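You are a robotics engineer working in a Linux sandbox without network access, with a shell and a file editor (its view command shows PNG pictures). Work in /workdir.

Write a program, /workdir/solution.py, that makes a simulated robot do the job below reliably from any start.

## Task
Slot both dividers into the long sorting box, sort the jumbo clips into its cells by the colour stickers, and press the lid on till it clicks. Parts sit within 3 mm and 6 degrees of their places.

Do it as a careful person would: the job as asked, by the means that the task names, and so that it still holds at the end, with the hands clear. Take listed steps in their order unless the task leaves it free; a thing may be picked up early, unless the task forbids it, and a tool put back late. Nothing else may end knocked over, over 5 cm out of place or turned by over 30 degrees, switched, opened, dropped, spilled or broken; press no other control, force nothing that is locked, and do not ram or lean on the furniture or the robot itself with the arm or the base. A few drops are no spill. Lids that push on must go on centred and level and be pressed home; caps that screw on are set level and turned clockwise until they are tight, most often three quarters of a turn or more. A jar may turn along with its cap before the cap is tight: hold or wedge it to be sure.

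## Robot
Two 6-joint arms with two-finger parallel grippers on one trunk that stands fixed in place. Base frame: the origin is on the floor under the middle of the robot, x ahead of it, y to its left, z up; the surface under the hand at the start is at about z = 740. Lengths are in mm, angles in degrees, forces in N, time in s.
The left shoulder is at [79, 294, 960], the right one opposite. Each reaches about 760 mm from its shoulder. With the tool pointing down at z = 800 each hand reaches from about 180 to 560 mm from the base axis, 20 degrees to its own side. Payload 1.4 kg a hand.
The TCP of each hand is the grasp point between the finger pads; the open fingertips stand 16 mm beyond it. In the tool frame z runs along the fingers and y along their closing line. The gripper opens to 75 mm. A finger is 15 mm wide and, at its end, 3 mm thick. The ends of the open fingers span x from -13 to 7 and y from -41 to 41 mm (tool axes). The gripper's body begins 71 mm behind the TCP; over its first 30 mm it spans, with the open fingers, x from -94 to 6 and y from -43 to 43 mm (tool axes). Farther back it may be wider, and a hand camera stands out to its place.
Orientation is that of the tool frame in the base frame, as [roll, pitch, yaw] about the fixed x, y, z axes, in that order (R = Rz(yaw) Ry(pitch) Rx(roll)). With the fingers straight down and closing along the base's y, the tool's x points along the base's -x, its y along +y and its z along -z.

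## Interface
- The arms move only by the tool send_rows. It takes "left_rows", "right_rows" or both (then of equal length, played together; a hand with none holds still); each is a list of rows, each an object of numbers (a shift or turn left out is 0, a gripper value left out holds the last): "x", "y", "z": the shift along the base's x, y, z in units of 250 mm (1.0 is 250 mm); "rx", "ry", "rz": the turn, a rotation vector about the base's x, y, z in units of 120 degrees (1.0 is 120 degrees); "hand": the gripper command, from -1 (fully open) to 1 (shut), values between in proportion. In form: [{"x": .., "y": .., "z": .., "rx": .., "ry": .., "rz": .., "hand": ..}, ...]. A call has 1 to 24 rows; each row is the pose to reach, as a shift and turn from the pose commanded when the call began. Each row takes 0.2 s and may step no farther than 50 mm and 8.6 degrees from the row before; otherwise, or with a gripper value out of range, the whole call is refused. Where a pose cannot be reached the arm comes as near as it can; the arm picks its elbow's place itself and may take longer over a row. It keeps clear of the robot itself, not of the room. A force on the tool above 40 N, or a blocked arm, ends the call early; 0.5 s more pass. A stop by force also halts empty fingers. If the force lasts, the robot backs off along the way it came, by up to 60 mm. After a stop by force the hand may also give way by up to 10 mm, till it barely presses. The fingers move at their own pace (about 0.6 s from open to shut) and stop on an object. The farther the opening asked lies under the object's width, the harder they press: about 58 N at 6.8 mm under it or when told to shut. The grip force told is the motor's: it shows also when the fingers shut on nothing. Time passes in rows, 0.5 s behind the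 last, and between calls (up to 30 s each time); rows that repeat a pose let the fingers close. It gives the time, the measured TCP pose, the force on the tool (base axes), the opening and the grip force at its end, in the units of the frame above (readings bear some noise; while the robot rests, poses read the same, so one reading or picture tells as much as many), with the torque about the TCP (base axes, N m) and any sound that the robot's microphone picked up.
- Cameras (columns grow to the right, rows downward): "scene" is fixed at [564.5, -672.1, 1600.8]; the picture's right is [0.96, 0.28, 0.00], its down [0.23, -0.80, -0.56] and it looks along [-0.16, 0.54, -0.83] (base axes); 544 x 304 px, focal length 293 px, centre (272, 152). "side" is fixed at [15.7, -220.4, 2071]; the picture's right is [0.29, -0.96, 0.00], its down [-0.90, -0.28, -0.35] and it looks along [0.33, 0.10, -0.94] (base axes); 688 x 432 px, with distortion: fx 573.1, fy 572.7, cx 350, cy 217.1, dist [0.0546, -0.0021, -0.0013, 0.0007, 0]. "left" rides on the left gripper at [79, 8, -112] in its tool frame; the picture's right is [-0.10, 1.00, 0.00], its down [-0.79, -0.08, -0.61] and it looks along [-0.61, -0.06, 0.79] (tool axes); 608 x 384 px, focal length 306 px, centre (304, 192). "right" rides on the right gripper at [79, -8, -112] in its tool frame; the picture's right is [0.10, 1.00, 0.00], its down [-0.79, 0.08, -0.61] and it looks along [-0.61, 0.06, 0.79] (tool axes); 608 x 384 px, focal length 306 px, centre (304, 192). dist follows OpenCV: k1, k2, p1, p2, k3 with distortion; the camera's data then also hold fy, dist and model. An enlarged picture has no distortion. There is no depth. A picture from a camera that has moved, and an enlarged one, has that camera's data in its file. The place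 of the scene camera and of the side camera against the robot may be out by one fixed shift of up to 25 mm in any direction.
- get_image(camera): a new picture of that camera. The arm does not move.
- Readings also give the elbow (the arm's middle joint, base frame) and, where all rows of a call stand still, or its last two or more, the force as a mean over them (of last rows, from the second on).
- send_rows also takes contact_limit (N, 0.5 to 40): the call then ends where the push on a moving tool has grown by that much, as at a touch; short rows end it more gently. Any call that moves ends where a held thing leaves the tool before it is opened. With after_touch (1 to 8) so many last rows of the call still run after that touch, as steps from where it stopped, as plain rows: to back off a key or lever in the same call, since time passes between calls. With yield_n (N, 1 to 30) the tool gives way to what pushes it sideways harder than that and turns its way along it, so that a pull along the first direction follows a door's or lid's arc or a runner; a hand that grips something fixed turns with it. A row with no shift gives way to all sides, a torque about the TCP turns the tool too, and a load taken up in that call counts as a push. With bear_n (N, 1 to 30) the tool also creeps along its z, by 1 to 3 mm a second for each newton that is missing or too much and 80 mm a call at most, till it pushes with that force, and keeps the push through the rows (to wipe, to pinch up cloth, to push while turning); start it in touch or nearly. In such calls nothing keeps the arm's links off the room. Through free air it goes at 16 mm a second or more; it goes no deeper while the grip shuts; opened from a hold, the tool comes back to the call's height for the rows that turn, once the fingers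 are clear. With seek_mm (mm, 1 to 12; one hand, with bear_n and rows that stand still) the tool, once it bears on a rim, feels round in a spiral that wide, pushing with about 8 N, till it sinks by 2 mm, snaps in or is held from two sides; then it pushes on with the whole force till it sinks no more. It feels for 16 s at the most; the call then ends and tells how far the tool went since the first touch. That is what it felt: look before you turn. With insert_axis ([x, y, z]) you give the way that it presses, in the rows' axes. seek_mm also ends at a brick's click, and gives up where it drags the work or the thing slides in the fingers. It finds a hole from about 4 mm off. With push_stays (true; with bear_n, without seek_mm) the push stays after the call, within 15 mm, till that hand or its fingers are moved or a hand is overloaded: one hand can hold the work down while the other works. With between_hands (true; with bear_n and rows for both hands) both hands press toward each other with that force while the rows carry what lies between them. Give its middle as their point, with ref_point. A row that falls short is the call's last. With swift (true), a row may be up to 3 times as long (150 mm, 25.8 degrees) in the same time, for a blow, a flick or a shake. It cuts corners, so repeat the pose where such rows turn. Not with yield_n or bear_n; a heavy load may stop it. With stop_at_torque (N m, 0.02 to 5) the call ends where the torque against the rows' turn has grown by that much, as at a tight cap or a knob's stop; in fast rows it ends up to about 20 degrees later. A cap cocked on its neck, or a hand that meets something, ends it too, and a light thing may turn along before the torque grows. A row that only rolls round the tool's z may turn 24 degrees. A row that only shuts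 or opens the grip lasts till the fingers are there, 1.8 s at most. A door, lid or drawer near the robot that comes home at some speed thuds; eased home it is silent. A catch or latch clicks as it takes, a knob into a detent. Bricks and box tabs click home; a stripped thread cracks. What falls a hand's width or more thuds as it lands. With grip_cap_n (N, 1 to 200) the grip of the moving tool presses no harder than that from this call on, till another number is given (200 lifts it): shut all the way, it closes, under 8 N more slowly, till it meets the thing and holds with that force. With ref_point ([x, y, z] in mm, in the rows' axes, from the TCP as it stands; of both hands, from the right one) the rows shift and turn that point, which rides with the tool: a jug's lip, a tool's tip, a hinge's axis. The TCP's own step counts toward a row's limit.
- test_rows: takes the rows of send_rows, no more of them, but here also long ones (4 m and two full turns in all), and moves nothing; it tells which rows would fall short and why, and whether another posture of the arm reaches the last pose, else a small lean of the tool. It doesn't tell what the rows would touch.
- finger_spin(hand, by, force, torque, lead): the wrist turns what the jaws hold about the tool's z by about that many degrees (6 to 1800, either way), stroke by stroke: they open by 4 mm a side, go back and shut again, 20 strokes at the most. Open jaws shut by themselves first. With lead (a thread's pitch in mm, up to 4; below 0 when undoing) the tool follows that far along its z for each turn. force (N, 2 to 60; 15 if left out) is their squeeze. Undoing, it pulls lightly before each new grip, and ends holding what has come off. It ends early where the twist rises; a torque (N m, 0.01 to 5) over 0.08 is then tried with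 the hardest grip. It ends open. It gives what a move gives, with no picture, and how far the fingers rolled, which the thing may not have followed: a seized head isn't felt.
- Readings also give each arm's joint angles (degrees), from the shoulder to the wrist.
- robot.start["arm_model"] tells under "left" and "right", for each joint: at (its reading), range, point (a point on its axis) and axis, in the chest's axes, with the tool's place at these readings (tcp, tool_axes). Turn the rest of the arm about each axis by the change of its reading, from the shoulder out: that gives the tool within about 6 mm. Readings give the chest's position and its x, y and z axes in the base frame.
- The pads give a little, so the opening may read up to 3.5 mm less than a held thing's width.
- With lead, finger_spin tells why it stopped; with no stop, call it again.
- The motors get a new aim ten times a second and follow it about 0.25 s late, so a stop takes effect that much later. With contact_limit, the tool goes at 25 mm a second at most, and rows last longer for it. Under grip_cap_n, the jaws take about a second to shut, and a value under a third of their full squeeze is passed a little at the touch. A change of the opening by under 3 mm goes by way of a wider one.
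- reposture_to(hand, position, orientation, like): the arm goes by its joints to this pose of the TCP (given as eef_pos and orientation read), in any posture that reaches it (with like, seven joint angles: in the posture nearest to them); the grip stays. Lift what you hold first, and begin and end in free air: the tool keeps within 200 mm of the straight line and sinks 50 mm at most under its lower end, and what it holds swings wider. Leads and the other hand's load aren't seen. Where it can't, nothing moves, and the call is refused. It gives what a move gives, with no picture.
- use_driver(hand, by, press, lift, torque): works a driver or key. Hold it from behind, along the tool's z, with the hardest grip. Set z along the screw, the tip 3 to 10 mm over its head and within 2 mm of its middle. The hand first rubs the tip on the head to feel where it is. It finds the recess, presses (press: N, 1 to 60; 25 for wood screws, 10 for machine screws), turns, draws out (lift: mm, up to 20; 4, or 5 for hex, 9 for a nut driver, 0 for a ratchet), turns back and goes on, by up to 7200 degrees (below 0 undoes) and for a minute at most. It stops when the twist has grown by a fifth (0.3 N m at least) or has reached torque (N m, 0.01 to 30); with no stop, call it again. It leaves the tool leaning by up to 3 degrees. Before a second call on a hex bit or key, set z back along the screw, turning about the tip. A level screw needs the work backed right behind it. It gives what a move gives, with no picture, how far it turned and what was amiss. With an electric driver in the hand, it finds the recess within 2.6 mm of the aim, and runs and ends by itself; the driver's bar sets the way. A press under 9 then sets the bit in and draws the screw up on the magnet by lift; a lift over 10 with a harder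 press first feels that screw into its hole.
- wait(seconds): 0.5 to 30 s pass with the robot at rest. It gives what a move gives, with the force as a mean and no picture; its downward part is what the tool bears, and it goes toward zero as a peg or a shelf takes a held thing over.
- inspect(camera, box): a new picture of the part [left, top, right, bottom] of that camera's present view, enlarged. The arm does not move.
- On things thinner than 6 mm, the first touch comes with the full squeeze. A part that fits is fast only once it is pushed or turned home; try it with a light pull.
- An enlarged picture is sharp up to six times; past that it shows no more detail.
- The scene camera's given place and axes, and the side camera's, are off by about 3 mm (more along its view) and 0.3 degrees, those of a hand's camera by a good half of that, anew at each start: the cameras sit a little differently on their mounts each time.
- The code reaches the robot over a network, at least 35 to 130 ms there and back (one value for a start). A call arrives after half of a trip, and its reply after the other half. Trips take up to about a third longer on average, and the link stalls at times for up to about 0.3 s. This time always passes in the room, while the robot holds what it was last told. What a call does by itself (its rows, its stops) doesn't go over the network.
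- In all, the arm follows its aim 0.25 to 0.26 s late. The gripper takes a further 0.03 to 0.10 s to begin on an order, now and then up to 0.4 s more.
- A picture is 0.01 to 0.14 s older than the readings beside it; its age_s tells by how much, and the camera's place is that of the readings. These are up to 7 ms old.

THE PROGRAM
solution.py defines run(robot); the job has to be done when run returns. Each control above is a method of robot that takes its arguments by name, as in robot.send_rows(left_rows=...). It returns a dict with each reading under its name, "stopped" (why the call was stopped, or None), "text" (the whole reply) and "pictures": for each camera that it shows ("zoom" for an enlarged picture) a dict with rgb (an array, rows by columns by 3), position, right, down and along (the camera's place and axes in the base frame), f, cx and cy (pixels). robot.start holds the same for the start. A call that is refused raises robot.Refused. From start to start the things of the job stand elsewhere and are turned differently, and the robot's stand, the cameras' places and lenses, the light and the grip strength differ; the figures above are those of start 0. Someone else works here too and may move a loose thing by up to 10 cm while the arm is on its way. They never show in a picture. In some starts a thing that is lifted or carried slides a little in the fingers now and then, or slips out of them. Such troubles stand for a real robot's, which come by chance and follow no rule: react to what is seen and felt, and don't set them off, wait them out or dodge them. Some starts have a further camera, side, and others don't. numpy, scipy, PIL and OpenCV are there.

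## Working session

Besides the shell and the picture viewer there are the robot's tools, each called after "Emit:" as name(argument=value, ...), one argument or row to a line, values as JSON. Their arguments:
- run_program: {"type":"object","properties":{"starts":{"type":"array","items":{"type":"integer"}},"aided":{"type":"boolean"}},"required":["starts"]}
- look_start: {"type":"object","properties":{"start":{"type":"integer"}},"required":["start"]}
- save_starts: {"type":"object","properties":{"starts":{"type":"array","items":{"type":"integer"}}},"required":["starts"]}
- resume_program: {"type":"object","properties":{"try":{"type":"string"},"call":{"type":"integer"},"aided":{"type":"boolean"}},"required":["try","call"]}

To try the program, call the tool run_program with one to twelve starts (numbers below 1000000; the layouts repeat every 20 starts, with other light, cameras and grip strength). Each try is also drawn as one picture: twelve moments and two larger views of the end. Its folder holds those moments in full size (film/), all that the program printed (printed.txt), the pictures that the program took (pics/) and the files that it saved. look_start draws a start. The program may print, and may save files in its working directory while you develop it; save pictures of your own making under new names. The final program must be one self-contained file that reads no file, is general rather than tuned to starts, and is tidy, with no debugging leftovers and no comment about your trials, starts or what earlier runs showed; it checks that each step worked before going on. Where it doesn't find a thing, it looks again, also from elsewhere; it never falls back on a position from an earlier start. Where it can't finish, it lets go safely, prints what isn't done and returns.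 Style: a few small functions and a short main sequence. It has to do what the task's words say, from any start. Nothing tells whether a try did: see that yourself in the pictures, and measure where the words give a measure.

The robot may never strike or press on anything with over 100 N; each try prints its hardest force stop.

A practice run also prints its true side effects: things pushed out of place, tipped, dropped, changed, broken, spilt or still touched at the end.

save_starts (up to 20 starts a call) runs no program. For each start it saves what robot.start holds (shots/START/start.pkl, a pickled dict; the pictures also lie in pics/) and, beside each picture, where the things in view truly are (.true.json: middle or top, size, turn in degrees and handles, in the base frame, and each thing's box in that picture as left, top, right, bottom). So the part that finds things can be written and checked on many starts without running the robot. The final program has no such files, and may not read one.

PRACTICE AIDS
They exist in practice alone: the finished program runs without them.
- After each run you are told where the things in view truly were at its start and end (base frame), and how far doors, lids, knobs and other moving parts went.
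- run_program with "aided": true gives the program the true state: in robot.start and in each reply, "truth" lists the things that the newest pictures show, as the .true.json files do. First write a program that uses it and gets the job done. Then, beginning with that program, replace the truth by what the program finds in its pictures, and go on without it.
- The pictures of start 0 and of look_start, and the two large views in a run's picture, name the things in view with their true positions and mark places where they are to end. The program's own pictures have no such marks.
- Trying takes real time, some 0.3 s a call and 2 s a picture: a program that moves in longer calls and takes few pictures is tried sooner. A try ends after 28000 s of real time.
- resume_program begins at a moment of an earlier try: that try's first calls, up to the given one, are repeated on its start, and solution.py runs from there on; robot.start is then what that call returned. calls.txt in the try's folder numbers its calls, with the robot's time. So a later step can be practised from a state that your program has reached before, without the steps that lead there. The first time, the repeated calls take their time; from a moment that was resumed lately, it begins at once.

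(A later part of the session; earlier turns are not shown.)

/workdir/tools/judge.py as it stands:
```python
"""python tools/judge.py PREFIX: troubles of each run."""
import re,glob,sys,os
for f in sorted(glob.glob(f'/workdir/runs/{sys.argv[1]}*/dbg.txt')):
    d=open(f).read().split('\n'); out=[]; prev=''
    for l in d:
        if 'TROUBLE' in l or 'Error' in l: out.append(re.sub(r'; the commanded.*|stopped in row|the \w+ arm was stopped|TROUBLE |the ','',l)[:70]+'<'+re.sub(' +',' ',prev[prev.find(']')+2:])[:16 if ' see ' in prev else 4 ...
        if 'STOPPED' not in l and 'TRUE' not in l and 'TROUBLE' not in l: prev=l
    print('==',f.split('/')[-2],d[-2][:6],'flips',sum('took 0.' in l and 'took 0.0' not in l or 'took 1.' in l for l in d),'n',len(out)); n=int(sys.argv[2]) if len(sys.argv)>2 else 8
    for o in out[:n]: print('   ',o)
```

```bash
cd /workdir && python tools/judge.py 042_start263 30 2>&1 | cut -c1-220; wc -l src/*.py; cat src/a_core.py
```

```text
== 042_start263 [873]  flips 4 n 13
    [541] set_lid lid does not go over rim<LID 0.83 [ 0. 0.63 -0.89 0. 0.14 -1.14]
    [565] set_lid lid does not go over rim<LID 0.81 [-1.11 -0.08 0.34 -1.11 -0.53 -0.56
    [577] set_lid lid does not go over rim<LID 0.82 [ 0.5 1.52 -0.92 0.49 0.79 -2.68]
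    [603] set_lid lid does not go over rim<LID 0.83 [-1.34 -0.23 -0.41 -1.34 -0.69 -2.0
    [625] set_lid lid does not go over rim<LID 0.80 [-0.13 -0.22 -2.9 -0.13 -0.53 -2.51
    [649] put_on lid does not go over rim<LID 0.82 [-0.98 1.03 0.7 -0.99 0.38 -1.02]
    [693] set_lid lid does not go over rim<LID 0.85 [ 0.19 0.77 -1.78 0.19 0.51 -1.93]
    [705] set_lid lid does not go over rim<LID 0.90 [ 1.79 0.41 -1.57 1.78 0.6 -3. ]
    [733] set_lid lid does not go over rim<LID 0.85 [-0.42 0.77 -0.17 -0.43 0.61 -1.46]
    [745] set_lid lid does not go over rim<LID 0.85 [-0.65 -0.32 -0.16 -0.65 -0.51 -1.4
    [777] set_lid lid does not go over rim<LID 0.83 [-0.23 -0.06 -1.62 -0.24 -0.49 -4.0
    [797] put_on lid does not go over rim<LID 0.83 [ 0.15 0.24 -0.33 0.15 -0.22 -0.91]
    [843] set_lid lid does not go over rim<LID 0.81 [-0.04 1.16 -1.04 -0.05 0.2 -2.89]
  246 src/a_core.py
  216 src/b_arm.py
  140 src/c_things.py
   75 src/d_moves.py
  120 src/e_bench.py
  475 src/f_steps.py
 1272 total
"""Slots two dividers into the sorting box, sorts the clips by the stickers' colours and presses the lid on.

Things are found by fitting their outlines to the hand cameras' pictures. The hand is lined up by sight
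before it takes or places anything, and each step is checked by sight, grip or sound.
"""
from collections import namedtuple
from contextlib import suppress
from itertools import cycle, product

import cv2
import numpy as np
from numpy.linalg import inv, norm
from scipy.ndimage import gaussian_filter1d
from scipy.optimize import least_squares
from scipy.spatial.transform import Rotation

# ---------------------------------------------------------------- poses (4 x 4, mm and degrees)


def pose(x=0, y=0, z=0, rx=0, ry=0, rz=0):
    """The pose with this shift and rotation vector."""
    m = np.eye(4)
    m[:3, :3] = cv2.Rodrigues(np.radians([rx, ry, rz]))[0]
    m[:3, 3] = x, y, z
    return m


def twist(m):
    """Shift and rotation vector of a pose."""
    return np.r_[m[:3, 3], Rotation.from_matrix(m[:3, :3]).as_rotvec(degrees=True)]


def carry(m, points):
    return points @ m[:3, :3].T + m[:3, 3]


def heading(m):
    return np.degrees(np.arctan2(m[1, 0], m[0, 0]))


def level(m, z):
    """The pose laid flat at height z."""
    return pose(m[0, 3], m[1, 3], z, rz=heading(m))


def first(pair):
    return pair[0]


def apart(a, b):
    """Distance between two poses as seen from above."""
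    return norm(a[:2, 3] - b[:2, 3])


# ---------------------------------------------------------------- outlines
# An outline is an array of edge samples: a point, the edge's direction, and the way to its brighter side.


def line(a, b, bright, step=2.0):
    a, b = np.array(a, float), np.array(b, float)
    n = max(2, round(norm(b - a) / step))
    return np.stack(np.broadcast_arrays(a + np.outer(np.arange(n) + .5, b - a) / n, (b - a) / norm(b - a), bright), 1)


def arc(x, y, radius, start=0, end=360, n=40):
    angles = np.radians(start + (end - start) * (np.arange(n) + .5) / n)
    outward = np.c_[np.cos(angles), np.sin(angles), np.zeros(n)]
    return np.stack([[x, y, 0] + radius * outward, np.cross([0, 0, 1], outward), outward], 1)


def cuboid(size, eye):
    """The silhouette of a cuboid whose origin is the middle of its top."""
    half, axes, middle = np.array(size) / 2, np.eye(3), np.array([0, 0, -size[2] / 2])
    edges = []
    for (i, j, k), a, b in product([(0, 1, 2), (1, 2, 0), (2, 0, 1)], (-1, 1), (-1, 1)):
        if (a * (eye - middle)[i] > half[i]) != (b * (eye - middle)[j] > half[j]):
            outward = a * axes[i] + b * axes[j]
            ends = middle + half * [outward - axes[k], outward + axes[k]]
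            edges.append(line(*ends, -outward, size[k] ** .5 / 4))
    return np.vstack(edges)


def wire(path, radius, eye):
    """The edges of a round wire along this path, but for those where it lies against itself."""
    side = np.cross(path[:, 1], eye - path[:, 0])
    side *= radius / norm(side, axis=1)[:, None]
    edges = np.vstack([np.stack([path[:, 0] + s * side, path[:, 1], -s * side], 1) for s in (-1, 1)])
    outward = -edges[:, 2] * [1, 1, 0]
    beyond = edges[:, 0] + edges[:, 2] + 2 * radius * outward / (norm(outward, axis=1)[:, None] + 1e-9)
    return edges[norm(beyond[:, None] - path[:, 0], axis=2).min(1) > 1.5 * radius]


# A tone turns colours into one or more kinds of brightness; an edge may show in any of them.


def brightest(rgb):
    return [rgb.max(-1)]


def whiteness(rgb):
    return [rgb.min(-1)]


def paleness(rgb):
    return [rgb.min(-1) / 2, -2 * np.ptp(rgb, axis=-1)]


def woodiness(rgb):
    return [rgb[..., 0] - rgb[..., 2], rgb[..., 2]]


def contrast(rgb):
    return [sign * rgb[..., channel] for sign in (-1, 1) for channel in (0, 2)]


# outline(eye) is what shows from that place; faint is the least slope of an edge, mm the grain of a search,
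# blur the size of the glints that are smoothed away, and clear how far round an edge no stronger one lies.
Shape = namedtuple('Shape', 'name outline tone faint mm blur clear', defaults=[0, 0])

# ---------------------------------------------------------------- finding shapes in a picture


class View:
    """A picture with its camera's pose; what the gripper hides is NaN."""

    def __init__(self, picture, camera, hulls=()):
        self.rgb = picture['rgb'].astype(np.float32)
        self.f, self.centre = picture['f'], np.array([picture['cx'], picture['cy']]) - .5
        self.camera = camera
        hidden = np.zeros(self.rgb.shape[:2], np.uint8)
        for hull in hulls:
            cv2.fillConvexPoly(hidden, cv2.convexHull(self.project(hull).round().astype(np.int32)), 1)
        self.rgb[hidden > 0] = np.nan

    def project(self, points):
        p = carry(inv(self.camera), points)
        return p[..., :2] / np.maximum(p[..., 2:], 1) * self.f + self.centre

    def sample(self, pixels):
        return cv2.remap(self.rgb, pixels.astype(np.float32), None, cv2.INTER_LINEAR, borderValue=(np.nan,) * 3)

    def colours(self, at, points):
        """The colours at those of a thing's points that show."""
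        colours = self.sample(self.project(carry(at, points))[None])[0]
        colours = colours[np.isfinite(colours[:, 0])]
        return colours + 1 if len(colours) else np.ones((1, 3))

    def colour(self, at, points):
        return np.median(self.colours(at, points), 0)

    def flatten(self, plane, half, mm):
        """The square of that plane round its origin, seen straight on, at mm to the pixel."""
        x, y = np.meshgrid(*[np.arange(-half, half + 1) * mm] * 2)
        return self.sample(self.project(carry(plane, np.dstack([x, y, 0 * x]))))


def edge_maps(grey, faint):
    """For 16 directions, how clear an edge near every second pixel gets brighter that way (0 to 1)."""
    grey = cv2.GaussianBlur(grey, (5, 5), .8)
    gx, gy = cv2.Sobel(grey, -1, 1, 0, scale=1 / 8), cv2.Sobel(grey, -1, 0, 1, scale=1 / 8)
    size = np.hypot(gx, gy) + 1e-6
    clear = size ** 2 / (size ** 2 + faint ** 2)
    maps = []
    for a in np.arange(16, dtype=np.float32) * np.pi / 8:
        one = np.nan_to_num(clear * np.clip((gx * np.cos(a) + gy * np.sin(a)) / size * 9 - 7.8, 0, 1), nan=.3)
        maps.append(cv2.GaussianBlur(cv2.dilate(one, np.ones((3, 3), np.uint8)), (0, 0), .67)[::2, ::2])
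    return maps


def search(view, shape, plane, radius, turns, count=1):
    """The best matches (score, pose) of a shape that lies within radius of the plane's origin."""
    eye, mm = (inv(plane) @ view.camera)[:3, 3], shape.mm
    outlines = [carry(pose(rz=turn), shape.outline(carry(pose(rz=-turn), eye))[::2]) for turn in turns]
    places = [eye + (o[:, 0] - eye) * eye[2] / (eye[2] - o[:, 0, 2:]) for o in outlines]
    places = [np.round(place[:, :2] / mm).astype(int) for place in places]
    span, rim = int(radius / mm), max(abs(p).max() for p in places) + 1
    flat = view.flatten(plane, 2 * (span + rim), mm / 2)
    maps = np.max([edge_maps(grey, shape.faint * 2) for grey in shape.tone(flat)], 0)
    n = 2 * span + 1
    best, turned = np.zeros((n, n), np.float32), np.zeros((n, n))
    for turn, outline, place in zip(turns, outlines, places):
        ways = np.round(np.arctan2(outline[:, 2, 1], outline[:, 2, 0]) * 8 / np.pi).astype(int) % 16
        score = sum(maps[way, y:y + n, x:x + n] for way, (x, y) in zip(ways, place + rim)) / len(outline)
        turned[score > best] = turn
        best = np.maximum(best, score)
    found = []
    for _ in range(count):
        y, x = np.unravel_index(best.argmax(), best.shape)
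        found.append((float(best[y, x]), plane @ pose((x - span) * mm, (y - span) * mm, rz=turned[y, x])))
        cv2.circle(best, (int(x), int(y)), int(12 / mm), 0, -1)
    return found


def find_edges(view, shape, outline, at, reach):
    """For each sample: the pixel of the best edge within reach, its normal in mm per pixel, if seen, if found."""
    points = carry(at, outline[:, 0])
    pixels = view.project(points)
    along, bright = (view.project(carry(at, outline[:, 0] + .1 * outline[:, k])) - pixels for k in (1, 2))
    along /= norm(along, axis=1)[:, None] + 1e-9
    normal = along[:, ::-1] * [1, -1]
    normal *= np.sign((normal * bright).sum(1))[:, None]
    scale = view.f / np.maximum(carry(inv(view.camera), points)[:, 2], 20)
    sigma = max(1.5, 2 * shape.blur * np.median(scale))
    steps = np.arange(-(n := int(2 * reach * np.median(scale) + 2 * sigma) + 4), n + 1) / 2
    rays = pixels[:, None] + steps[:, None] * normal[:, None]
    profiles = shape.tone(np.mean([view.sample(rays + k * along[:, None]) for k in (-1.5, -.5, .5, 1.5)], 0))
    slope = 2 * gaussian_filter1d(profiles, sigma, order=1, truncate=2.7).max(0)
    seen = np.isfinite(slope[:, n])
    slope = np.nan_to_num(slope, nan=np.inf)
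    peaks = (slope > np.roll(slope, 1, 1).clip(shape.faint)) & (slope >= np.roll(slope, -1, 1)) & np.isfinite(slope)
    merit = np.sqrt(np.where(peaks, slope, 0)) * (1 - .6 * (2 * steps / n) ** 2)
    i, k = np.arange(len(points)), merit[:, 3:-3].argmax(1) + 3
    found = seen & peaks[i, k]
    before, peak, after = (np.where(found, slope[i, k + d], 1 - abs(d)) for d in (-1, 0, 1))
    offset = steps[k] + (after - before) / (2 * peak - before - after) / 4
    return pixels + offset[:, None] * normal, normal / scale[:, None], seen, found


def fit(view, shape, guess, slack, reaches=(3, 1.5, .6)):
    """Fits a pose to the picture's edges; slack is how far each of its six values may be off the guess.

    Gives the pose and, for each sample, 1 if it lies on an edge, 0 if not and NaN if it is hidden."""
    change, prior = np.zeros(6), np.diag(1 / np.square(slack, dtype=float))
    for reach in reaches:
        at = guess @ pose(*change)
        outline = shape.outline((inv(at) @ view.camera)[:3, 3])
        pixels, normal, seen, found = find_edges(view, shape, outline, at, max(reach, shape.clear))
        pixel = np.median(norm(normal, axis=1))

        def misses(c):
            return ((view.project(carry(guess @ pose(*c), outline[:, 0])) - pixels) * normal).sum(1)

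        for soft in np.geomspace(reach / 2, max(.3 * pixel, reach / 8), 7):
            miss = misses(change)
            jacobian = np.stack([misses(change + d) - miss for d in np.eye(6) / 100], 1) * 100
            weighted = jacobian.T * found / (1 + (miss / soft) ** 2) ** 2 / (1.5 * soft) ** 2
            change -= np.linalg.solve(weighted @ jacobian + prior, weighted @ miss + prior @ change)
    close = abs(misses(change)) < max(.3, shape.blur, .7 * pixel)
    return guess @ pose(*change), np.where(seen, found & close, np.nan)


def support(hits, least=.4):
    """The share of the visible samples that lie on an edge; at least this share counts as visible."""
    return np.nansum(hits) / max(least * len(hits), np.isfinite(hits).sum())
```

```bash
cd /workdir && cat src/f_steps.py
```

```text
# ---------------------------------------------------------------- taking and letting go


Load = namedtuple('Load', 'taken least most')        # where the hand took a thing, and the openings that hold it


def holding(arm):
    return arm.load is not None and arm.load.least < arm.opening < arm.load.most and arm.squeeze > 2


def on_edge(arm):
    return arm.opening < 5


def check_hold(arm):
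    if not holding(arm):
        raise Trouble(f'the {arm.side} hand has no hold')


def lower(arm, drop, step=3):
    """Lowers the hand; gives how far short it has stopped."""
    goal = arm.tool[2, 3] - drop
    arm.slide((0, 0, -drop), step=step)
    return arm.tool[2, 3] - goal


def grasp(arm, least, most, force):
    """Grips the thing between the fingers, whose width is in this range; grips anew if the opening is not."""
    arm.load = Load(arm.tool, least, most)
    for _ in range(3):
        with suppress(Trouble):                     # a clip that rolls onto its edge ends the call
            arm.grip(least - 1.7, grip_cap_n=force)
        for _ in range(6):
            if arm.squeeze < 5 and arm.opening > least:
                arm.grip(None)
        dbg('took', arm.opening, arm.squeeze)
        if holding(arm):
            return
        arm.grip(arm.opening + 4)
    raise Trouble(f'the {arm.side} hand got no hold')


def release(arm, *openings):
    for opening in openings:
        arm.grip(opening)
    arm.load = None
    rise(arm)


def put_down(arm, place):
    """Lets the load go with the hand at this pose."""
    swing(arm, raised(place))
    travel(arm, pose(z=15) @ place)
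    lower(arm, 3 + line_up(arm, lambda: place, 10, [(0, 0, TIP)], 1.8))
    release(arm, max(arm.opening + 7, 20))


def let_go(arm):
    """Frees the hand; what it still holds is put down where it was taken."""
    with suppress(Trouble):
        if holding(arm):
            put_down(arm, arm.load.taken)
    with suppress(Trouble):
        release(arm, arm.opening + 6 * bool(arm.load))


def persist(bench, step, *arguments, between=rise, tries=3):
    """Tries a step till it works."""
    for _ in range(tries - 1):
        try:
            return step(bench, *arguments)
        except Trouble as trouble:
            dbg('TROUBLE', step.__name__, trouble)
            between(bench.arm)
    return step(bench, *arguments)


# ---------------------------------------------------------------- dividers

SLOTS = [pose(x, z=18) for x in (-29.95, 29.95)]    # the tops of the seated dividers, in the box's frame
DIVIDER_HOLDS = [pose(z=-5) @ stance(lean) for lean in (0, 10, -10, 20, -20, 30, -30)]
DIVIDER_FEET = np.array([(0, -23.5, -18), (0, 23.5, -18)])


def pick_divider(bench, slot):
    """Takes a divider out of the block by its ends; gives the hold.

    If the other divider is out of reach, the block is first drawn along by this one."""
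    block = bench.find(BLOCK)
    stands = [pose(x, z=10) for x in (-25, 25) if reach(bench.arms, [block @ pose(x)], DIVIDER_HOLDS)]
    arm, hold = plan(bench.arms, [bench.box @ slot] + [block @ stand for stand in stands], DIVIDER_HOLDS)
    bench.use(arm)
    for stand in stands[::-1 if slot is SLOTS[1] else 1]:
        travel(arm, pose(z=12) @ raised(facing(arm, block @ stand, hold)[1] @ hold), 66)
        block = bench.track(BLOCK)
        share, divider = refine(arm.view, STANDING, facing(arm, block @ stand, hold)[1], (1, 2, 1, 1, 3, 1))
        dbg('standing', share)
        if share > .62:
            break
    else:
        raise Trouble('no divider stands in the block')

    def wanted():
        nonlocal divider
        divider = see(arm, STANDING, level(divider, TABLE + 24), 5, (3, 3, 2, .5, 2, 2))
        return level(divider, divider[2, 3]) @ hold

    lower(arm, line_up(arm, wanted, 12, [(0, -24, TIP), (0, 24, TIP)], 1.5, 60))
    grasp(arm, 44.2, 48.5, 20)
    if len(stands) == 1 and slot is SLOTS[0]:
        arm.move(pose(*1.6 * (divider - block)[:2, 3]) @ arm.tool, step=3)
    rise(arm)
    return hold


def insert_divider(bench, slot, hold):
    """Lowers the held divider between the ribs, trying again where it lands beside them or on the rim."""
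    check_hold(arm := bench.arm)
    slot, held = bench.over_box(slot, hold), inv(hold) @ pose(z=2)
    for _ in range(4):
        check_hold(arm)
        held = see_in_hand(arm, DIVIDER, held, (3, .15, 3, .5, 8, 1), .6)
        drop = line_up(arm, lambda: bench.track(BOX, 5) @ slot @ inv(held), 21.5, carry(held, DIVIDER_FEET), .55)
        lower(arm, drop - 9.3, 1.5)
        seat = bench.track(BOX, 5) @ slot
        feet = carry(inv(seat) @ arm.tool @ see_in_hand(arm, DIVIDER, held, (2, .15, .2, .3, 8, 1), .3), DIVIDER_FEET)
        dbg('FEET', (feet - DIVIDER_FEET).ravel())
        if abs(feet[:, 0]).max() < 2 and feet[:, 2].max() < -6:
            return release(arm, 54)
        arm.move(pose(z=22) @ arm.tool, step=8)
    raise Trouble('the divider does not go between the ribs')


def seat_divider(bench, slot, hold):
    """Sees that the divider is down in its slot, and pushes it there if it is not."""
    arm, slot = bench.arm, bench.over_box(slot, hold)
    seat = bench.box @ slot
    share, divider = refine(arm.look(around(seat @ pose(z=-5), 40, 70)), SEATED, seat, (1, .01, .01, .01, 2, 1))
    dbg('SEATED', share, apart(divider, seat), twist(inv(seat) @ divider))
    if share < .7 or apart(divider, seat) > 2:
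        lower(arm, 6 + line_up(arm, lambda: bench.track(BOX) @ slot @ pose(z=5) @ hold, 18, [(0, 0, TIP)], 2, 24))
        rise(arm)
        arm.grip(60)
        raise Trouble('the divider does not sit in its slot')


def slot_divider(bench, slot):
    def fetch(bench):
        hold = pick_divider(bench, slot)
        persist(bench, insert_divider, slot, hold)
        return hold

    persist(bench, seat_divider, slot, persist(bench, fetch, between=let_go, tries=4))


# ---------------------------------------------------------------- clips

CLIPS_TO_A_CELL = 2
MAT_HOLDS = [pose(z=2) @ stance(lean) for lean in (0, 10, 20)]
MAT_SHIFT = 40
Clip = namedtuple('Clip', 'at cell')
Route = namedtuple('Route', 'arm hold drop place')  # the holds for taking and letting go; where it is passed on, if so


def on_table(at):
    return at[2, 3] < TABLE + 4


def within(at, thing, length, width):
    return (abs((inv(thing) @ at)[:2, 3]) < (length / 2, width / 2)).all()


def sunk(bench, at):
    return within(at, bench.box, 180, 52) and at[2, 3] < FLOOR + 14


def mouth(cell):
    """Where a clip is let go, in the box's frame: with the fingertips about level with the rim."""
    return pose(*CELLS[cell], RIM + 5)


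def clip_hold(at, lean, side=0):
    """A hold by a clip's sides; on the mat the fingers' lowest corner goes into the groove under its middle."""
    return pose(0 if on_table(at) else 4.5, z=-4 - abs(side) / 10) @ stance(lean, side)


def cell_of(bench, arm, at):
    """The cell whose sticker is nearest in tint to the clip that the arm has just seen, glints and shade apart."""
    ground, stickers = arm.view.colour(at, disc(0, 0, 1)), bench.stickers[arm]
    colours = max((arm.view.colours(at @ flip, CLIP_FACE) for flip in FLIPS), key=lambda c: abs(c - ground).sum())
    colours = colours[colours.max(1) >= np.percentile(colours.max(1), 15)]
    purity = np.ptp(colours, axis=1) / (colours.max(1) + 10)
    own = tint(np.median(colours[purity >= np.percentile(purity, 70)], 0), stickers[WHITE])
    dbg('tint', np.sort([norm(tint(sticker, stickers[WHITE]) - own) for sticker in stickers])[:2])
    return int(np.argmin([norm(tint(sticker, stickers[WHITE]) - own) for sticker in stickers]))


def find_clips(bench):
    """Surveys the table for clips outside the box, with an enlarged look at each."""
    bench.find(BOX)
    clips = []
    for spot, view in bench.survey():
        plane, tried = level(spot, TABLE + 8), []
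        hints = [hint for look in CLIP_LOOKS for hint in search(view, look, plane, 130, range(0, 360, 5), 12)]
        for score, at in sorted(hints, key=first, reverse=True):
            known = any(apart(at, other) < 25 for other in tried + [clip.at for clip in clips])
            if score > .58 and len(tried) < 4 and not known and not within(at, bench.box, 180, 52):
                try:
                    at = see(bench.arm, CLIP, at, 12, ANY_HEIGHT, .75)
                    clips.append(Clip(level(at, TABLE + 10), cell_of(bench, bench.arm, at)))
                    dbg('hint', score, clips[-1].cell, at[:2, 3])
                except Trouble:
                    tried.append(at)
    clips = [clip for clip in clips if not within(clip.at, bench.box, 180, 52)]
    return sorted(clips, key=lambda clip: norm(clip.at[:2, 3] - bench.arm.points[0, :2]))


def route(bench, clip):
    """The best way for a clip to its cell, else to a freed place on the mat that is nearer, else None."""
    arms = sorted(bench.arms, key=lambda arm: arm is not bench.arm)
    leans = (0, 7, -7, 14, 22, 30) if on_table(clip.at) else (20, 14, 28, 7, 35)
    for place in [None] + sorted(bench.freed, key=lambda at: apart(at, pose(350))):
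        goal = bench.box @ mouth(clip.cell) if place is None else place
        for side, lean, arm in product((0, -8, 8), leans, arms):
            hold = clip_hold(clip.at, lean, side)
            drop = clip_hold(clip.at, min(lean, 28)) if place is None else hold
            if reach([arm], [clip.at], [hold]) and reach([arm], [goal], [drop]):
                return Route(arm, hold, drop, place)
    return None


def take_mat(bench, clips):
    """Pinches the two middle ribs of the mat that these clips lie on; gives its pose."""
    bench.places['mat'] = pose(*np.mean(bench.freed, 0)[:3, 3])
    mat = bench.find(MAT)
    if not all(within(clip.at, mat, 230, 180) for clip in clips):
        raise Trouble('a clip lies out of reach')
    arm, hold = plan([bench.arm], [mat], MAT_HOLDS)
    bench.places['mat'] = facing(arm, mat, hold)[1]
    travel(arm, raised(bench.places['mat'] @ hold), 38)
    lower(arm, line_up(arm, lambda: bench.track(MAT, 14) @ hold, 12, [(0, 0, TIP)], 2.5))
    mat = bench.track(MAT)
    grasp(arm, 20, 26, 20)
    return mat


def draw_mat(bench, clips):
    """Draws the mat a little way along its ribs, so that these clips come within reach."""
    before = now = persist(bench, take_mat, clips, between=let_go)
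    arm, way = bench.arm, -np.sign((inv(before) @ clips[0].at)[0, 3]) * before[:3, 0]
    with suppress(Trouble):
        for _ in range(4):
            if apart(now, before) < MAT_SHIFT - 3:
                arm.slide(way * (MAT_SHIFT - apart(now, before)), step=3)
                bench.places['mat'] = now = arm.tool @ inv(arm.load.taken) @ before
                now = bench.track(MAT)
    arm.load, bench.freed = None, [pose(*(now - before)[:2, 3]) @ place for place in bench.freed]
    dbg('DRAWN', apart(now, before))
    arm.move(arm.tool, opening=33)
    rise(arm)


def pick_clip(arm, shape, at, hold):
    """Picks a clip up; one that rolls onto its edge between the fingers is held by its faces."""
    def wanted():
        nonlocal at
        at = see(arm, shape, level(at, at[2, 3]), 7, FLAT if shape is CLIP else LEANING, .68)
        return level(at, at[2, 3]) @ hold

    at = facing(arm, at, hold)[1]
    travel(arm, pose(z=22) @ at @ hold, 30.5)
    short = lower(arm, line_up(arm, wanted, 12, [(0, 0, TIP)], 1.5, 18.5))
    dbg('short', short)
    grasp(arm, .3, 12.5, 15)
    rise(arm)


def drop_clip(bench, cell, hold):
    """Lets the held clip go in the mouth of its cell, and narrows the fingers so that they leave it freely.

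    A clip that is held on its edge is let go aslant, so that it falls flat."""
    check_hold(arm := bench.arm)
    if on_edge(arm):
        _, hold = plan([arm], [bench.box @ mouth(cell)], [pose(y=a / 8, rx=a) @ hold for a in (16, -16, 0)])
    seat = bench.over_box(mouth(cell), hold) @ pose(1.3)
    lower(arm, line_up(arm, lambda: bench.track(BOX) @ seat @ hold, 6, [(0, 0, TIP)], 1.5))
    check_hold(arm)
    release(arm, *([9] if on_edge(arm) else [15.5, 12]))


def perched(bench, cell):
    """The clip, if it has not sunk into this cell but lies on the box."""
    bench.arm.grip(50)
    rim = bench.track(BOX) @ pose(*CELLS[cell], RIM)
    share, at = match(bench.arm.look(around(rim, 85, 50)), CLIP, rim, 12, (4, 4, 6, 8, 8, 5), 30)
    dbg('perched', share, at[2, 3] - FLOOR); note('cell', rim, cell)
    return Clip(at, cell) if share > .8 and not sunk(bench, at) else None


def clip_near(arm, guess):
    """The shape and pose of the clip near the guess, whether it lies flat or stands on its edge."""
    for shape, *terms in ((CLIP, 22, ANY_HEIGHT, .68), (UPRIGHT, 22, LEANING, .8), (CLIP, 40, ANY_HEIGHT, .75)):
        with suppress(Trouble):
            return shape, see(arm, shape, guess, *terms)
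    return None, None


def move_clip(bench, clip):
    """Takes a clip to its cell or passes it on, if it is there and in reach; gives where it needs another move."""
    if not (way := route(bench, clip)):
        return None
    arm, hold, drop, place = way
    bench.use(arm)
    travel(arm, raised(facing(arm, clip.at, hold)[1] @ hold), 60)
    shape, at = clip_near(arm, clip.at)
    if not shape or sunk(bench, at):
        return None
    seen = Clip(level(at, at[2, 3]), cell_of(bench, arm, at) if shape is CLIP else clip.cell)
    dbg('CLIP', seen.cell, clip.cell, arm.side, twist(hold @ DOWN)[3:5], at[:3, 3])
    if seen.cell != clip.cell or on_table(at) != on_table(clip.at) or facing(arm, seen.at, hold)[0] < 3:
        return seen
    pick_clip(arm, shape, seen.at, hold)
    if place is not None:
        bench.freed = [other for other in bench.freed if apart(other, place) > 30]
        put_down(arm, facing(arm, pose(*(at - clip.at)[:3, 3]) @ place, hold)[1] @ pose(z=4) @ hold)
        return Clip(place, seen.cell)
    new = not within(at, bench.box, 180, 52)
    try:
        persist(bench, drop_clip, seen.cell, drop)
    finally:
        if new and not holding(arm) and apart(arm.tool @ inv(drop), bench.box @ mouth(seen.cell)) < 30:
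            bench.sorted.append(seen.cell)
    if new and not on_table(at):
        bench.freed.append(clip.at)
    return perched(bench, seen.cell)


def sort_clips(bench):
    """Sorts clips, the nearest first, till each cell has had its own and a survey shows no more."""
    for _ in range(7):
        clips, done = find_clips(bench), all(bench.sorted.count(cell) >= CLIPS_TO_A_CELL for cell in range(len(CELLS)))
        stuck = clips and not done and not any(route(bench, clip) for clip in clips)
        if stuck and bench.freed and 'mat' not in bench.places:
            draw_mat(bench, clips)
            continue
        for clip in clips:
            for _ in range(5):
                try:
                    clip = clip and move_clip(bench, clip)
                except Trouble as trouble:
                    dbg('TROUBLE', trouble)
                    done = False
                    let_go(bench.arm)
            done = done and not clip
        if done:
            return
    raise Trouble('not every clip could be found and picked up')


# ---------------------------------------------------------------- lid

LID_HOLDS = [pose(-32, z=-5) @ stance(lean) for lean in (14, 7, 22, 0, 30, -10)]
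LID_ENDS = np.array([(-92, 0, -9), (92, 0, -9)])
ON_RIM = pose(z=RIM + 9)                            # the lid with its lower edge level with the box's rim


def lid_is_on(bench, depth):
    """Looks if the lid is in line with the box, with both ends at least this far down over the rim."""
    seat = bench.track(STICKERS, 14) @ ON_RIM
    view = bench.arm.look(around(seat, 205, 75))
    share, lid = max((match(view, LID_ON_BOX, seat @ pose(z=z), 5, (2, 2, 3, 2, 2, 1)) for z in (-7, -2)), key=first)
    if not bench.arm.load:
        bench.places['lid'] = lid
    misses = carry(inv(seat) @ lid, LID_ENDS) - LID_ENDS
    dbg('LID', share, misses.ravel()); tell(bench.arm)
    return share > .6 and (abs(misses[:, :2]) < (6, 1.5)).all() and misses[:, 2].max() < -depth


def pick_lid(bench):
    """Takes the lid by its sides, from the box if it lies askew there; gives the hold."""
    lid = bench.places.pop('lid', None)
    if lid is None or apart(lid, bench.box) > 40:
        lid = bench.find(LID)
    arm, hold = plan(bench.arms, [lid, bench.box @ ON_RIM], LID_HOLDS)
    bench.use(arm)

    def wanted():
        nonlocal lid
        lid = see(arm, LID, lid, 10, FLAT, .5)
        return lid @ hold

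    lid = facing(arm, lid, hold)[1]
    travel(arm, raised(lid @ hold), 75)
    lower(arm, line_up(arm, wanted, 12, [(0, 0, TIP)], 1.3, 68))
    grasp(arm, 52.2, 56.5, 20)
    rise(arm)
    return hold


def set_lid(bench, hold):
    """Sees beside the box how the lid sits in the hand, and lowers it over the rim."""
    check_hold(arm := bench.arm)
    seat = facing(arm, bench.box @ ON_RIM, hold)[1]
    swing(arm, max((raised(seat @ pose(y=y) @ hold) for y in (-75, 75)), key=arm.room))
    held = see_in_hand(arm, LID, inv(hold), (3, .3, 3, .7, 3, 1), .6)
    seat = bench.over_box(ON_RIM, hold, STICKERS)
    drop = line_up(arm, lambda: bench.track(STICKERS, 5) @ seat @ inv(held), 6, carry(held, LID_ENDS), .6)
    lower(arm, drop + 7, 1.5)
    if not lid_is_on(bench, 3):
        raise Trouble('the lid does not go over the rim')
    release(arm, 65)


def press_lid(bench, hold):
    """Presses on the middle of the lid, harder and harder, till it clicks."""
    arm, tips = bench.arm, pose(32, z=-1) @ hold
    seat = bench.over_box(ON_RIM, tips, STICKERS)
    drop = line_up(arm, lambda: bench.track(STICKERS) @ seat @ pose(5) @ tips, 10, [(0, 0, TIP)], 3, 36)
    with suppress(Trouble):
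        for push in [drop + 14] + [7] * 8:
            lower(arm, push)
            if clicked(bench):
                break
    rise(arm)
    travel(arm, raised(bench.box @ seat @ hold), 75)


def clicked(bench):
    return any(sound in arm.sounds for arm in bench.arms for sound in ('snap', 'click'))


def close_lid(bench):
    def put_on(bench):
        hold = pick_lid(bench)
        persist(bench, set_lid, hold, tries=6)
        if not (lid_is_on(bench, 4.5) or clicked(bench)):
            raise Trouble('the lid lies askew')
        return hold

    def press(bench, hold):
        press_lid(bench, hold)
        if not (clicked(bench) and lid_is_on(bench, 5)):
            raise Trouble('the lid has not clicked home')

    for arm in bench.arms:
        arm.sounds = ''
    persist(bench, press, persist(bench, put_on, between=let_go, tries=4))


# ---------------------------------------------------------------- the job


def get_ready(bench):
    for arm in bench.arms:
        arm.find_fingers()
    persist(bench, Bench.calibrate)


def run(robot):
    bench = Bench(robot)
    steps = [('finding the box', get_ready), ('first divider', slot_divider, SLOTS[0]),
             ('second divider', slot_divider, SLOTS[1]), ('clips', sort_clips), ('lid', close_lid)]
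    for done, (_, step, *arguments) in enumerate(steps):
        try:
            step(bench, *arguments)
        except Trouble as trouble:
            let_go(bench.arm)
            print(f'Not done: {", ".join(map(first, steps[done:]))} ({trouble}).')
            break
    else:
        print('The dividers are in, the clips are sorted and the lid has clicked on.')
    with suppress(Trouble):
        bench.use(None)
```

```bash
cd /workdir && cat src/b_arm.py src/d_moves.py
```

```text
# ---------------------------------------------------------------- one arm with its camera

TABLE = 740.0
TIP = 16.0                                          # from the TCP to the fingertips
DOWN = pose(ry=180)                                 # fingers down, camera toward the robot
FRICTION = np.array([.2, .85, .45, .4, .3, .45])    # degrees by which each joint trails its command
WAY = np.array([1, 1, 1, -1, 1, 1])                 # the way each joint turns as the hand settles
JOINTS = [0, 1, 3, 4, 5, 6]                         # the entries of the joint readings that move
BEAM = np.array([(0, 0, 825), (120, 416, 18)])      # middle and half size of the beam that bears the shoulders
HAND = np.array([(x, s * y, z, radius) for s in (-1, 1)     # balls round the gripper and its camera
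                 for x, y, z, radius in [(-78, 38, -62, 73), (0, 53, -50, 56), (104, 8, -130, 40)]])


def finger_outline(opening):
    edges = [((7, 2.9, 13), (7, 7.45, -12), (0, 1, 0), 2), ((7, 10.65, -20), (7, 19.85, -42), (0, 1, 0), 3),
             ((6.5, .6, 15.5), (6.5, 2.4, 15.5), (1, 0, 1), .25), ((4, .15, 16), (-5, .15, 16), (0, 0, 1), 1),
             ((-8.85, .1, 12), (-46.1, 1.4, -30), (-1, 0, 0), 4)]
    finger = np.vstack([line(*edge) for edge in edges])
    finger[:, 0, 1] += opening / 2
    return np.vstack([finger, finger * [1, -1, 1]])


def gripper_hulls(opening):
    """Convex pieces, in the tool frame, that cover the fingers and the body with a little to spare."""
    cuts = [np.array([[x, opening / 2 + y, z] for x in (7.6, back) for y in (-.6, outer)])
            for z, back, outer in ((16.4, -7, 3.3), (-15, -35, 9), (-52, -68, 26), (-95, -95, 28))]
    finger = [np.vstack(cuts[i:i + 2]) for i in range(3)]
    body = np.array([[x, y, z] for x in (8, -95) for y in (-58, 58) for z in (-62, -95)])
    return finger + [piece * [1, -1, 1] for piece in finger] + [body]


class Trouble(Exception):
    """A step did not work."""


class Arm:
    """Moves one hand to true poses. Its joint offsets and camera mount are learnt from its own pictures."""

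    def __init__(self, robot, side):
        self.robot, self.side = robot, side
        model, chest = robot.start['arm_model'][side], np.array(robot.start['chest position'])
        self.zero, self.limits, points, axes = (np.array(model[k])[JOINTS] for k in ('at', 'range', 'point', 'axis'))
        self.points, self.axes = points + chest, axes / norm(axes, axis=1)[:, None]
        turn = Rotation.from_matrix(np.transpose(model['tool_axes'])).as_rotvec(degrees=True)
        self.home = pose(*(model['tcp'] + chest), *turn)
        self.offsets, self.origin = np.zeros(6), np.zeros(3)
        self.sounds, self.view, self.load = '', None, None
        self.read(robot.start)
        self.aim = self.joints
        self.lens = lens = robot.start['pictures'][side]
        turn = Rotation.from_matrix(np.transpose([lens[k] for k in ('right', 'down', 'along')]))
        self.mount = inv(self.tool) @ pose(*lens['position'], *turn.as_rotvec(degrees=True))

    def chain(self, joints):
        """The displacement of each link from where it was at the start."""
        links = [np.eye(4)]
        for axis, point, angle in zip(self.axes, self.points, joints - self.zero):
            step = pose(0, 0, 0, *axis * angle)
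            step[:3, 3] = point - step[:3, :3] @ point
            links.append(links[-1] @ step)
        return np.array(links[1:])

    def forward(self, joints):
        return self.chain(joints)[-1] @ self.home

    def solve(self, target, joints=(10, 40, 80, 55, 90, 0)):
        """The joint angles that give this pose, or None."""
        for _ in range(25):
            links = self.chain(joints)
            tool = links[-1] @ self.home
            miss = np.r_[target[:3, 3] - tool[:3, 3], twist(target @ inv(tool))[3:]]
            if abs(miss).max() < .002:
                return np.r_[joints[:5], (joints[5] + 180) % 360 - 180]
            axes, points = (np.einsum('kij,kj->ki', links[:, :3, :3], v) for v in (self.axes, self.points))
            rates = np.c_[np.radians(np.cross(axes, tool[:3, 3] - points - links[:, :3, 3])), axes]
            step = np.linalg.solve(rates @ rates.T + 1e-4 * np.eye(6), rates @ miss)
            joints = joints + step * min(1, 25 / abs(step).max())
        return None

    def room(self, target):
        """Degrees left at this pose to a joint's limit, to a straight elbow or to the robot's own body."""
        joints = self.solve(target)
        if joints is None:
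            return -99
        joints = joints - self.offsets
        balls = carry(self.forward(joints), HAND[:, :3]) - self.origin
        gaps = norm((abs(balls - BEAM[0]) - BEAM[1]).clip(0), axis=1) - HAND[:, 3]
        return min(*(joints - self.limits[:, 0]), *(self.limits[:, 1] - joints), (joints[2] - 17) / 4, *gaps / 2)

    @property
    def tool(self):
        return self.forward(self.joints + self.offsets)

    def read(self, reply):
        turn = Rotation.from_euler('xyz', reply[self.side + '_orientation'], degrees=True).as_rotvec(degrees=True)
        rough = np.array(reply[self.side + '_joint angles'])[JOINTS]
        fine = self.solve(pose(*self.origin + reply[self.side + '_eef_pos'], *turn), rough)
        self.joints = rough if fine is None else fine
        self.opening, self.squeeze = reply[self.side + '_opening'], reply[self.side + '_grasp_force']
        self.sounds += ''.join(text for text in reply['text'].splitlines() if text.startswith('heard'))

    def call(self, control, **arguments):
        try:
            return getattr(self.robot, control)(**arguments)
        except self.robot.Refused as refusal:
            raise Trouble(f'{control} was refused: {refusal}') from refusal

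    def send(self, poses, opening=None, **options):
        """Commands these poses, one to a row."""
        hand = {} if opening is None else {'hand': float(np.clip(1 - opening / 37.5, -1, 1))}
        for i in range(0, len(poses), 20):
            begin, part = self.forward(self.aim), poses[i:i + 20]
            rows = [np.r_[(m[:3, 3] - begin[:3, 3]) / 250, twist(m @ inv(begin))[3:] / 120].tolist() for m in part]
            rows = [dict(zip(('x', 'y', 'z', 'rx', 'ry', 'rz'), row), **hand) for row in rows]
            reply = self.call('send_rows', **{self.side + '_rows': rows}, **options)
            self.read(reply)
            aim = self.solve(part[-1], self.joints)
            self.aim = self.joints if aim is None or reply['stopped'] else aim
            if reply['stopped']:
                raise Trouble(f'the {self.side} arm was stopped: {reply["stopped"]}')

    def ramp(self, begin, end, rows):
        """Poses along a straight line between joint angles, with the height kept from sagging."""
        poses = [self.forward(joints) for joints in np.linspace(begin, end, rows + 1)]
        for m, z in zip(poses, np.linspace(poses[0][2, 3], poses[-1][2, 3], rows + 1)):
            m[2, 3] = z
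        return poses[1:]

    def paced(self, begin, end, step):
        """A ramp with rows of at most step mm and 7.5 degrees."""
        trial = [self.forward(begin)] + self.ramp(begin, end, 6)
        rows = 6 * max(max(norm(d[:3]) / step, norm(d[3:]) / 7.5) for d in map(twist, inv(trial[:-1]) @ trial[1:]))
        return self.ramp(begin, end, int(rows) + 1)

    def angles(self, target):
        if self.room(target) < -2:
            raise Trouble(f'the {self.side} arm cannot reach {target[:3, 3].round()}')
        return self.solve(target) - self.offsets

    def move(self, *targets, opening=None, step=35.0, **options):
        """Goes through these poses at step mm to the row, each joint led by its friction."""
        poses, joints, aim = [], self.joints, self.aim
        for target in targets:
            goal = self.angles(target)
            lead = FRICTION * np.clip((goal - joints) / .1, -1, 1)
            poses += self.paced(aim, joints + lead, 25) + self.paced(joints + lead, goal + lead, step)
            joints, aim = goal, goal + lead
        self.send(poses, opening, **options)
        if norm(twist(inv(self.tool) @ targets[-1]) * [1, 1, 1, 3, 3, 3]) > 25:
            self.aim = self.joints
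            raise Trouble(f'the {self.side} arm fell short')

    def settle(self, target, gain, opening=None):
        """Comes to rest at a near pose, always from the same side, so that friction and play repeat.

        This share of the miss is learnt for the next moves."""
        above, goal = self.angles(pose(z=3) @ target), self.angles(target)
        back, lead = above - WAY * (FRICTION + .7), WAY * FRICTION
        self.send(self.ramp(self.aim, back, 1 + int(abs(back - self.aim).max() / 3)) + [self.forward(back)]
                  + self.ramp(back, above + lead, 3) + self.ramp(above + lead, goal + lead, 2), opening)
        self.aim = self.aim + gain * np.clip(self.joints - goal, -.8, .8)

    def slide(self, *shifts, step=2.0, **options):
        """Shifts the commanded pose in straight lines through these offsets."""
        path = [np.zeros(3)]
        for shift in shifts:
            path += list(np.linspace(path[-1], shift, 2 + int(norm(shift - path[-1]) / step))[1:])
        self.send([pose(*shift) @ self.forward(self.aim) for shift in path[1:]], **options)

    def grip(self, opening, **options):
        self.send([self.forward(self.aim)], opening, **options)

    def calibrate(self, sightings, height):
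        """Learns the joint offsets from (joint angles, pose in the tool frame) of one level thing at this height."""
        def places(offsets):
            return [self.forward(joints + offsets) @ seen for joints, seen in sightings]

        def misses(x):
            return np.r_[x[:6] / 3, np.ravel([twist(inv(guess @ pose(x[6], x[7], rz=x[8])) @ m) / [1, 1, .7, .2, .2, .2]
                                              for m in places(x[:6])])]

        guess = level(places(self.offsets)[-1], height)
        result = least_squares(misses, np.r_[self.offsets, 0, 0, 0], loss='soft_l1')
        dbg('residual', abs(result.fun).max())
        if abs(result.fun).max() > 8:
            raise Trouble('the views do not agree')
        self.offsets = result.x[:6]
        return places(self.offsets)[-1]

    def displace(self, shift):
        """Shifts all that this arm takes for true, to make it agree with the other."""
        self.origin, self.points, self.home = self.origin + shift, self.points + shift, pose(*shift) @ self.home

    def look(self, points=None, masked=True):
        """A new view from this hand, enlarged as far as these points stay in it."""
        camera = self.tool @ self.mount
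        if points is None:
            picture = self.call('get_image', camera=self.side)['pictures'][self.side]
        else:
            size = np.array(self.lens['rgb'].shape[1::-1])
            pixels = View(self.lens, camera).project(points).clip(0, size)
            half = size * max(1 / 6, *np.ptp(pixels, axis=0) / size) / 2
            middle = ((pixels.min(0) + pixels.max(0)) / 2).clip(half, size - half)
            box = np.r_[middle - half, middle + half].round().astype(int).tolist()
            picture = self.call('inspect', camera=self.side, box=box)['pictures']['zoom']
        self.view = View(picture, camera, [carry(self.tool, hull) for hull in gripper_hulls(self.opening) if masked])
        return self.view

    def find_fingers(self):
        """Corrects the camera's mount by where the open fingers show; tells if they were clear enough."""
        shape = Shape('fingers', lambda eye: finger_outline(self.opening), brightest, 1, 1)
        view = self.look(carry(self.tool, np.array([[7, -52, 28], [7, 52, 28], [7, 0, -30]])), masked=False)
        fingers, hits = fit(view, shape, self.tool, (4, 4, 4, .1, .1, .1), (6, 3, 1.5, .6))
        if support(hits) > .75:
            self.mount = inv(fingers) @ view.camera
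        return support(hits) > .75


# ---------------------------------------------------------------- reaching

CRUISE = TABLE + 66                                 # the TCP's height between places


def stance(lean, side=0):
    """The tool's pose with its fingertips at the origin, leaning about the closing line and sideways."""
    return pose(rx=side) @ pose(ry=-lean) @ DOWN @ pose(z=-TIP)


def raised(m):
    return pose(z=max(0, CRUISE - m[2, 3])) @ m


def facing(arm, at, hold):
    """The room that the arm has with this hold on a thing, and the thing's pose turned the better way round."""
    return max(((min(arm.room(m @ hold), arm.room(raised(m @ hold))), m) for m in (at, at @ HALF_TURN)), key=first)


def reach(arms, places, holds):
    """The first hold with which one of the arms reaches all places, as (arm, hold), or None."""
    return next(((arm, hold) for hold, arm in product(holds, arms)
                 if all(facing(arm, at, hold)[0] > 4 for at in places)), None)


def plan(arms, places, holds):
    if choice := reach(arms, places, holds):
        return choice
    raise Trouble('out of reach')


def travel(arm, target, opening=None):
    stops = [raised(m) for m in (arm.tool, target) if m[2, 3] < CRUISE - 8]
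    arm.move(*stops, target, opening=opening)


def swing(arm, target):
    """Goes to the target in an arch, as the far end of a long load dips while the wrist turns."""
    rise(arm)
    halfway = arm.forward((arm.joints + arm.angles(target)) / 2 + arm.offsets)
    arm.move(pose(z=norm(twist(inv(arm.tool) @ target)[3:]) / 3) @ halfway, target)


def rise(arm):
    """Lifts the hand straight up, or as nearly so as its reach allows."""
    inward = arm.points[0, :2] - arm.tool[:2, 3]
    ways = [raised(pose(*inward * share) @ arm.tool) for share in (0, .01, -.02, .03, -.06)]
    arm.move(max(ways, key=lambda m: min(arm.room(m), 0)), step=12)


def line_up(arm, wanted, height, points, tolerance, opening=None):
    """Settles at a height over the tool pose that wanted() sees, till these tool points are plumb over their places.

    Gives the drop that is left."""
    goal = wanted()
    for attempt in range(14):
        arm.settle(pose(z=height) @ goal, max(.3, .8 / (1 + attempt / 2)), opening)
        goal = wanted()
        miss = carry(arm.tool, np.array(points)) - carry(goal, np.array(points))
        dbg('miss', (miss @ level(goal, 0)[:3, :3]).ravel())
        if norm(miss[:, :2], axis=1).max() < tolerance * (1 + attempt / 14):
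            return miss[:, 2].mean()
    raise Trouble('the hand did not line up')


def overlook(arm, spot, height, roll, size=300):
    """Brings the camera over a spot of the table, with the fingers out of the way, and looks at it."""
    offset = spot[:2, 3] - arm.points[0, :2]
    out = np.clip(norm(offset) - .43 * height, 70, 430 - height / 2)
    slant = np.degrees(np.arctan2(norm(offset) - out, height))
    camera = pose(*arm.points[0, :2], TABLE + height, rz=np.degrees(np.arctan2(offset[1], offset[0]))) @ pose(out)
    travel(arm, camera @ pose(ry=-slant) @ pose(rz=roll) @ pose(ry=21) @ DOWN @ pose(*-arm.mount[:3, 3]))
    return arm.look(disc(*spot[:2, 3], size / 2) + [0, 0, TABLE])
```

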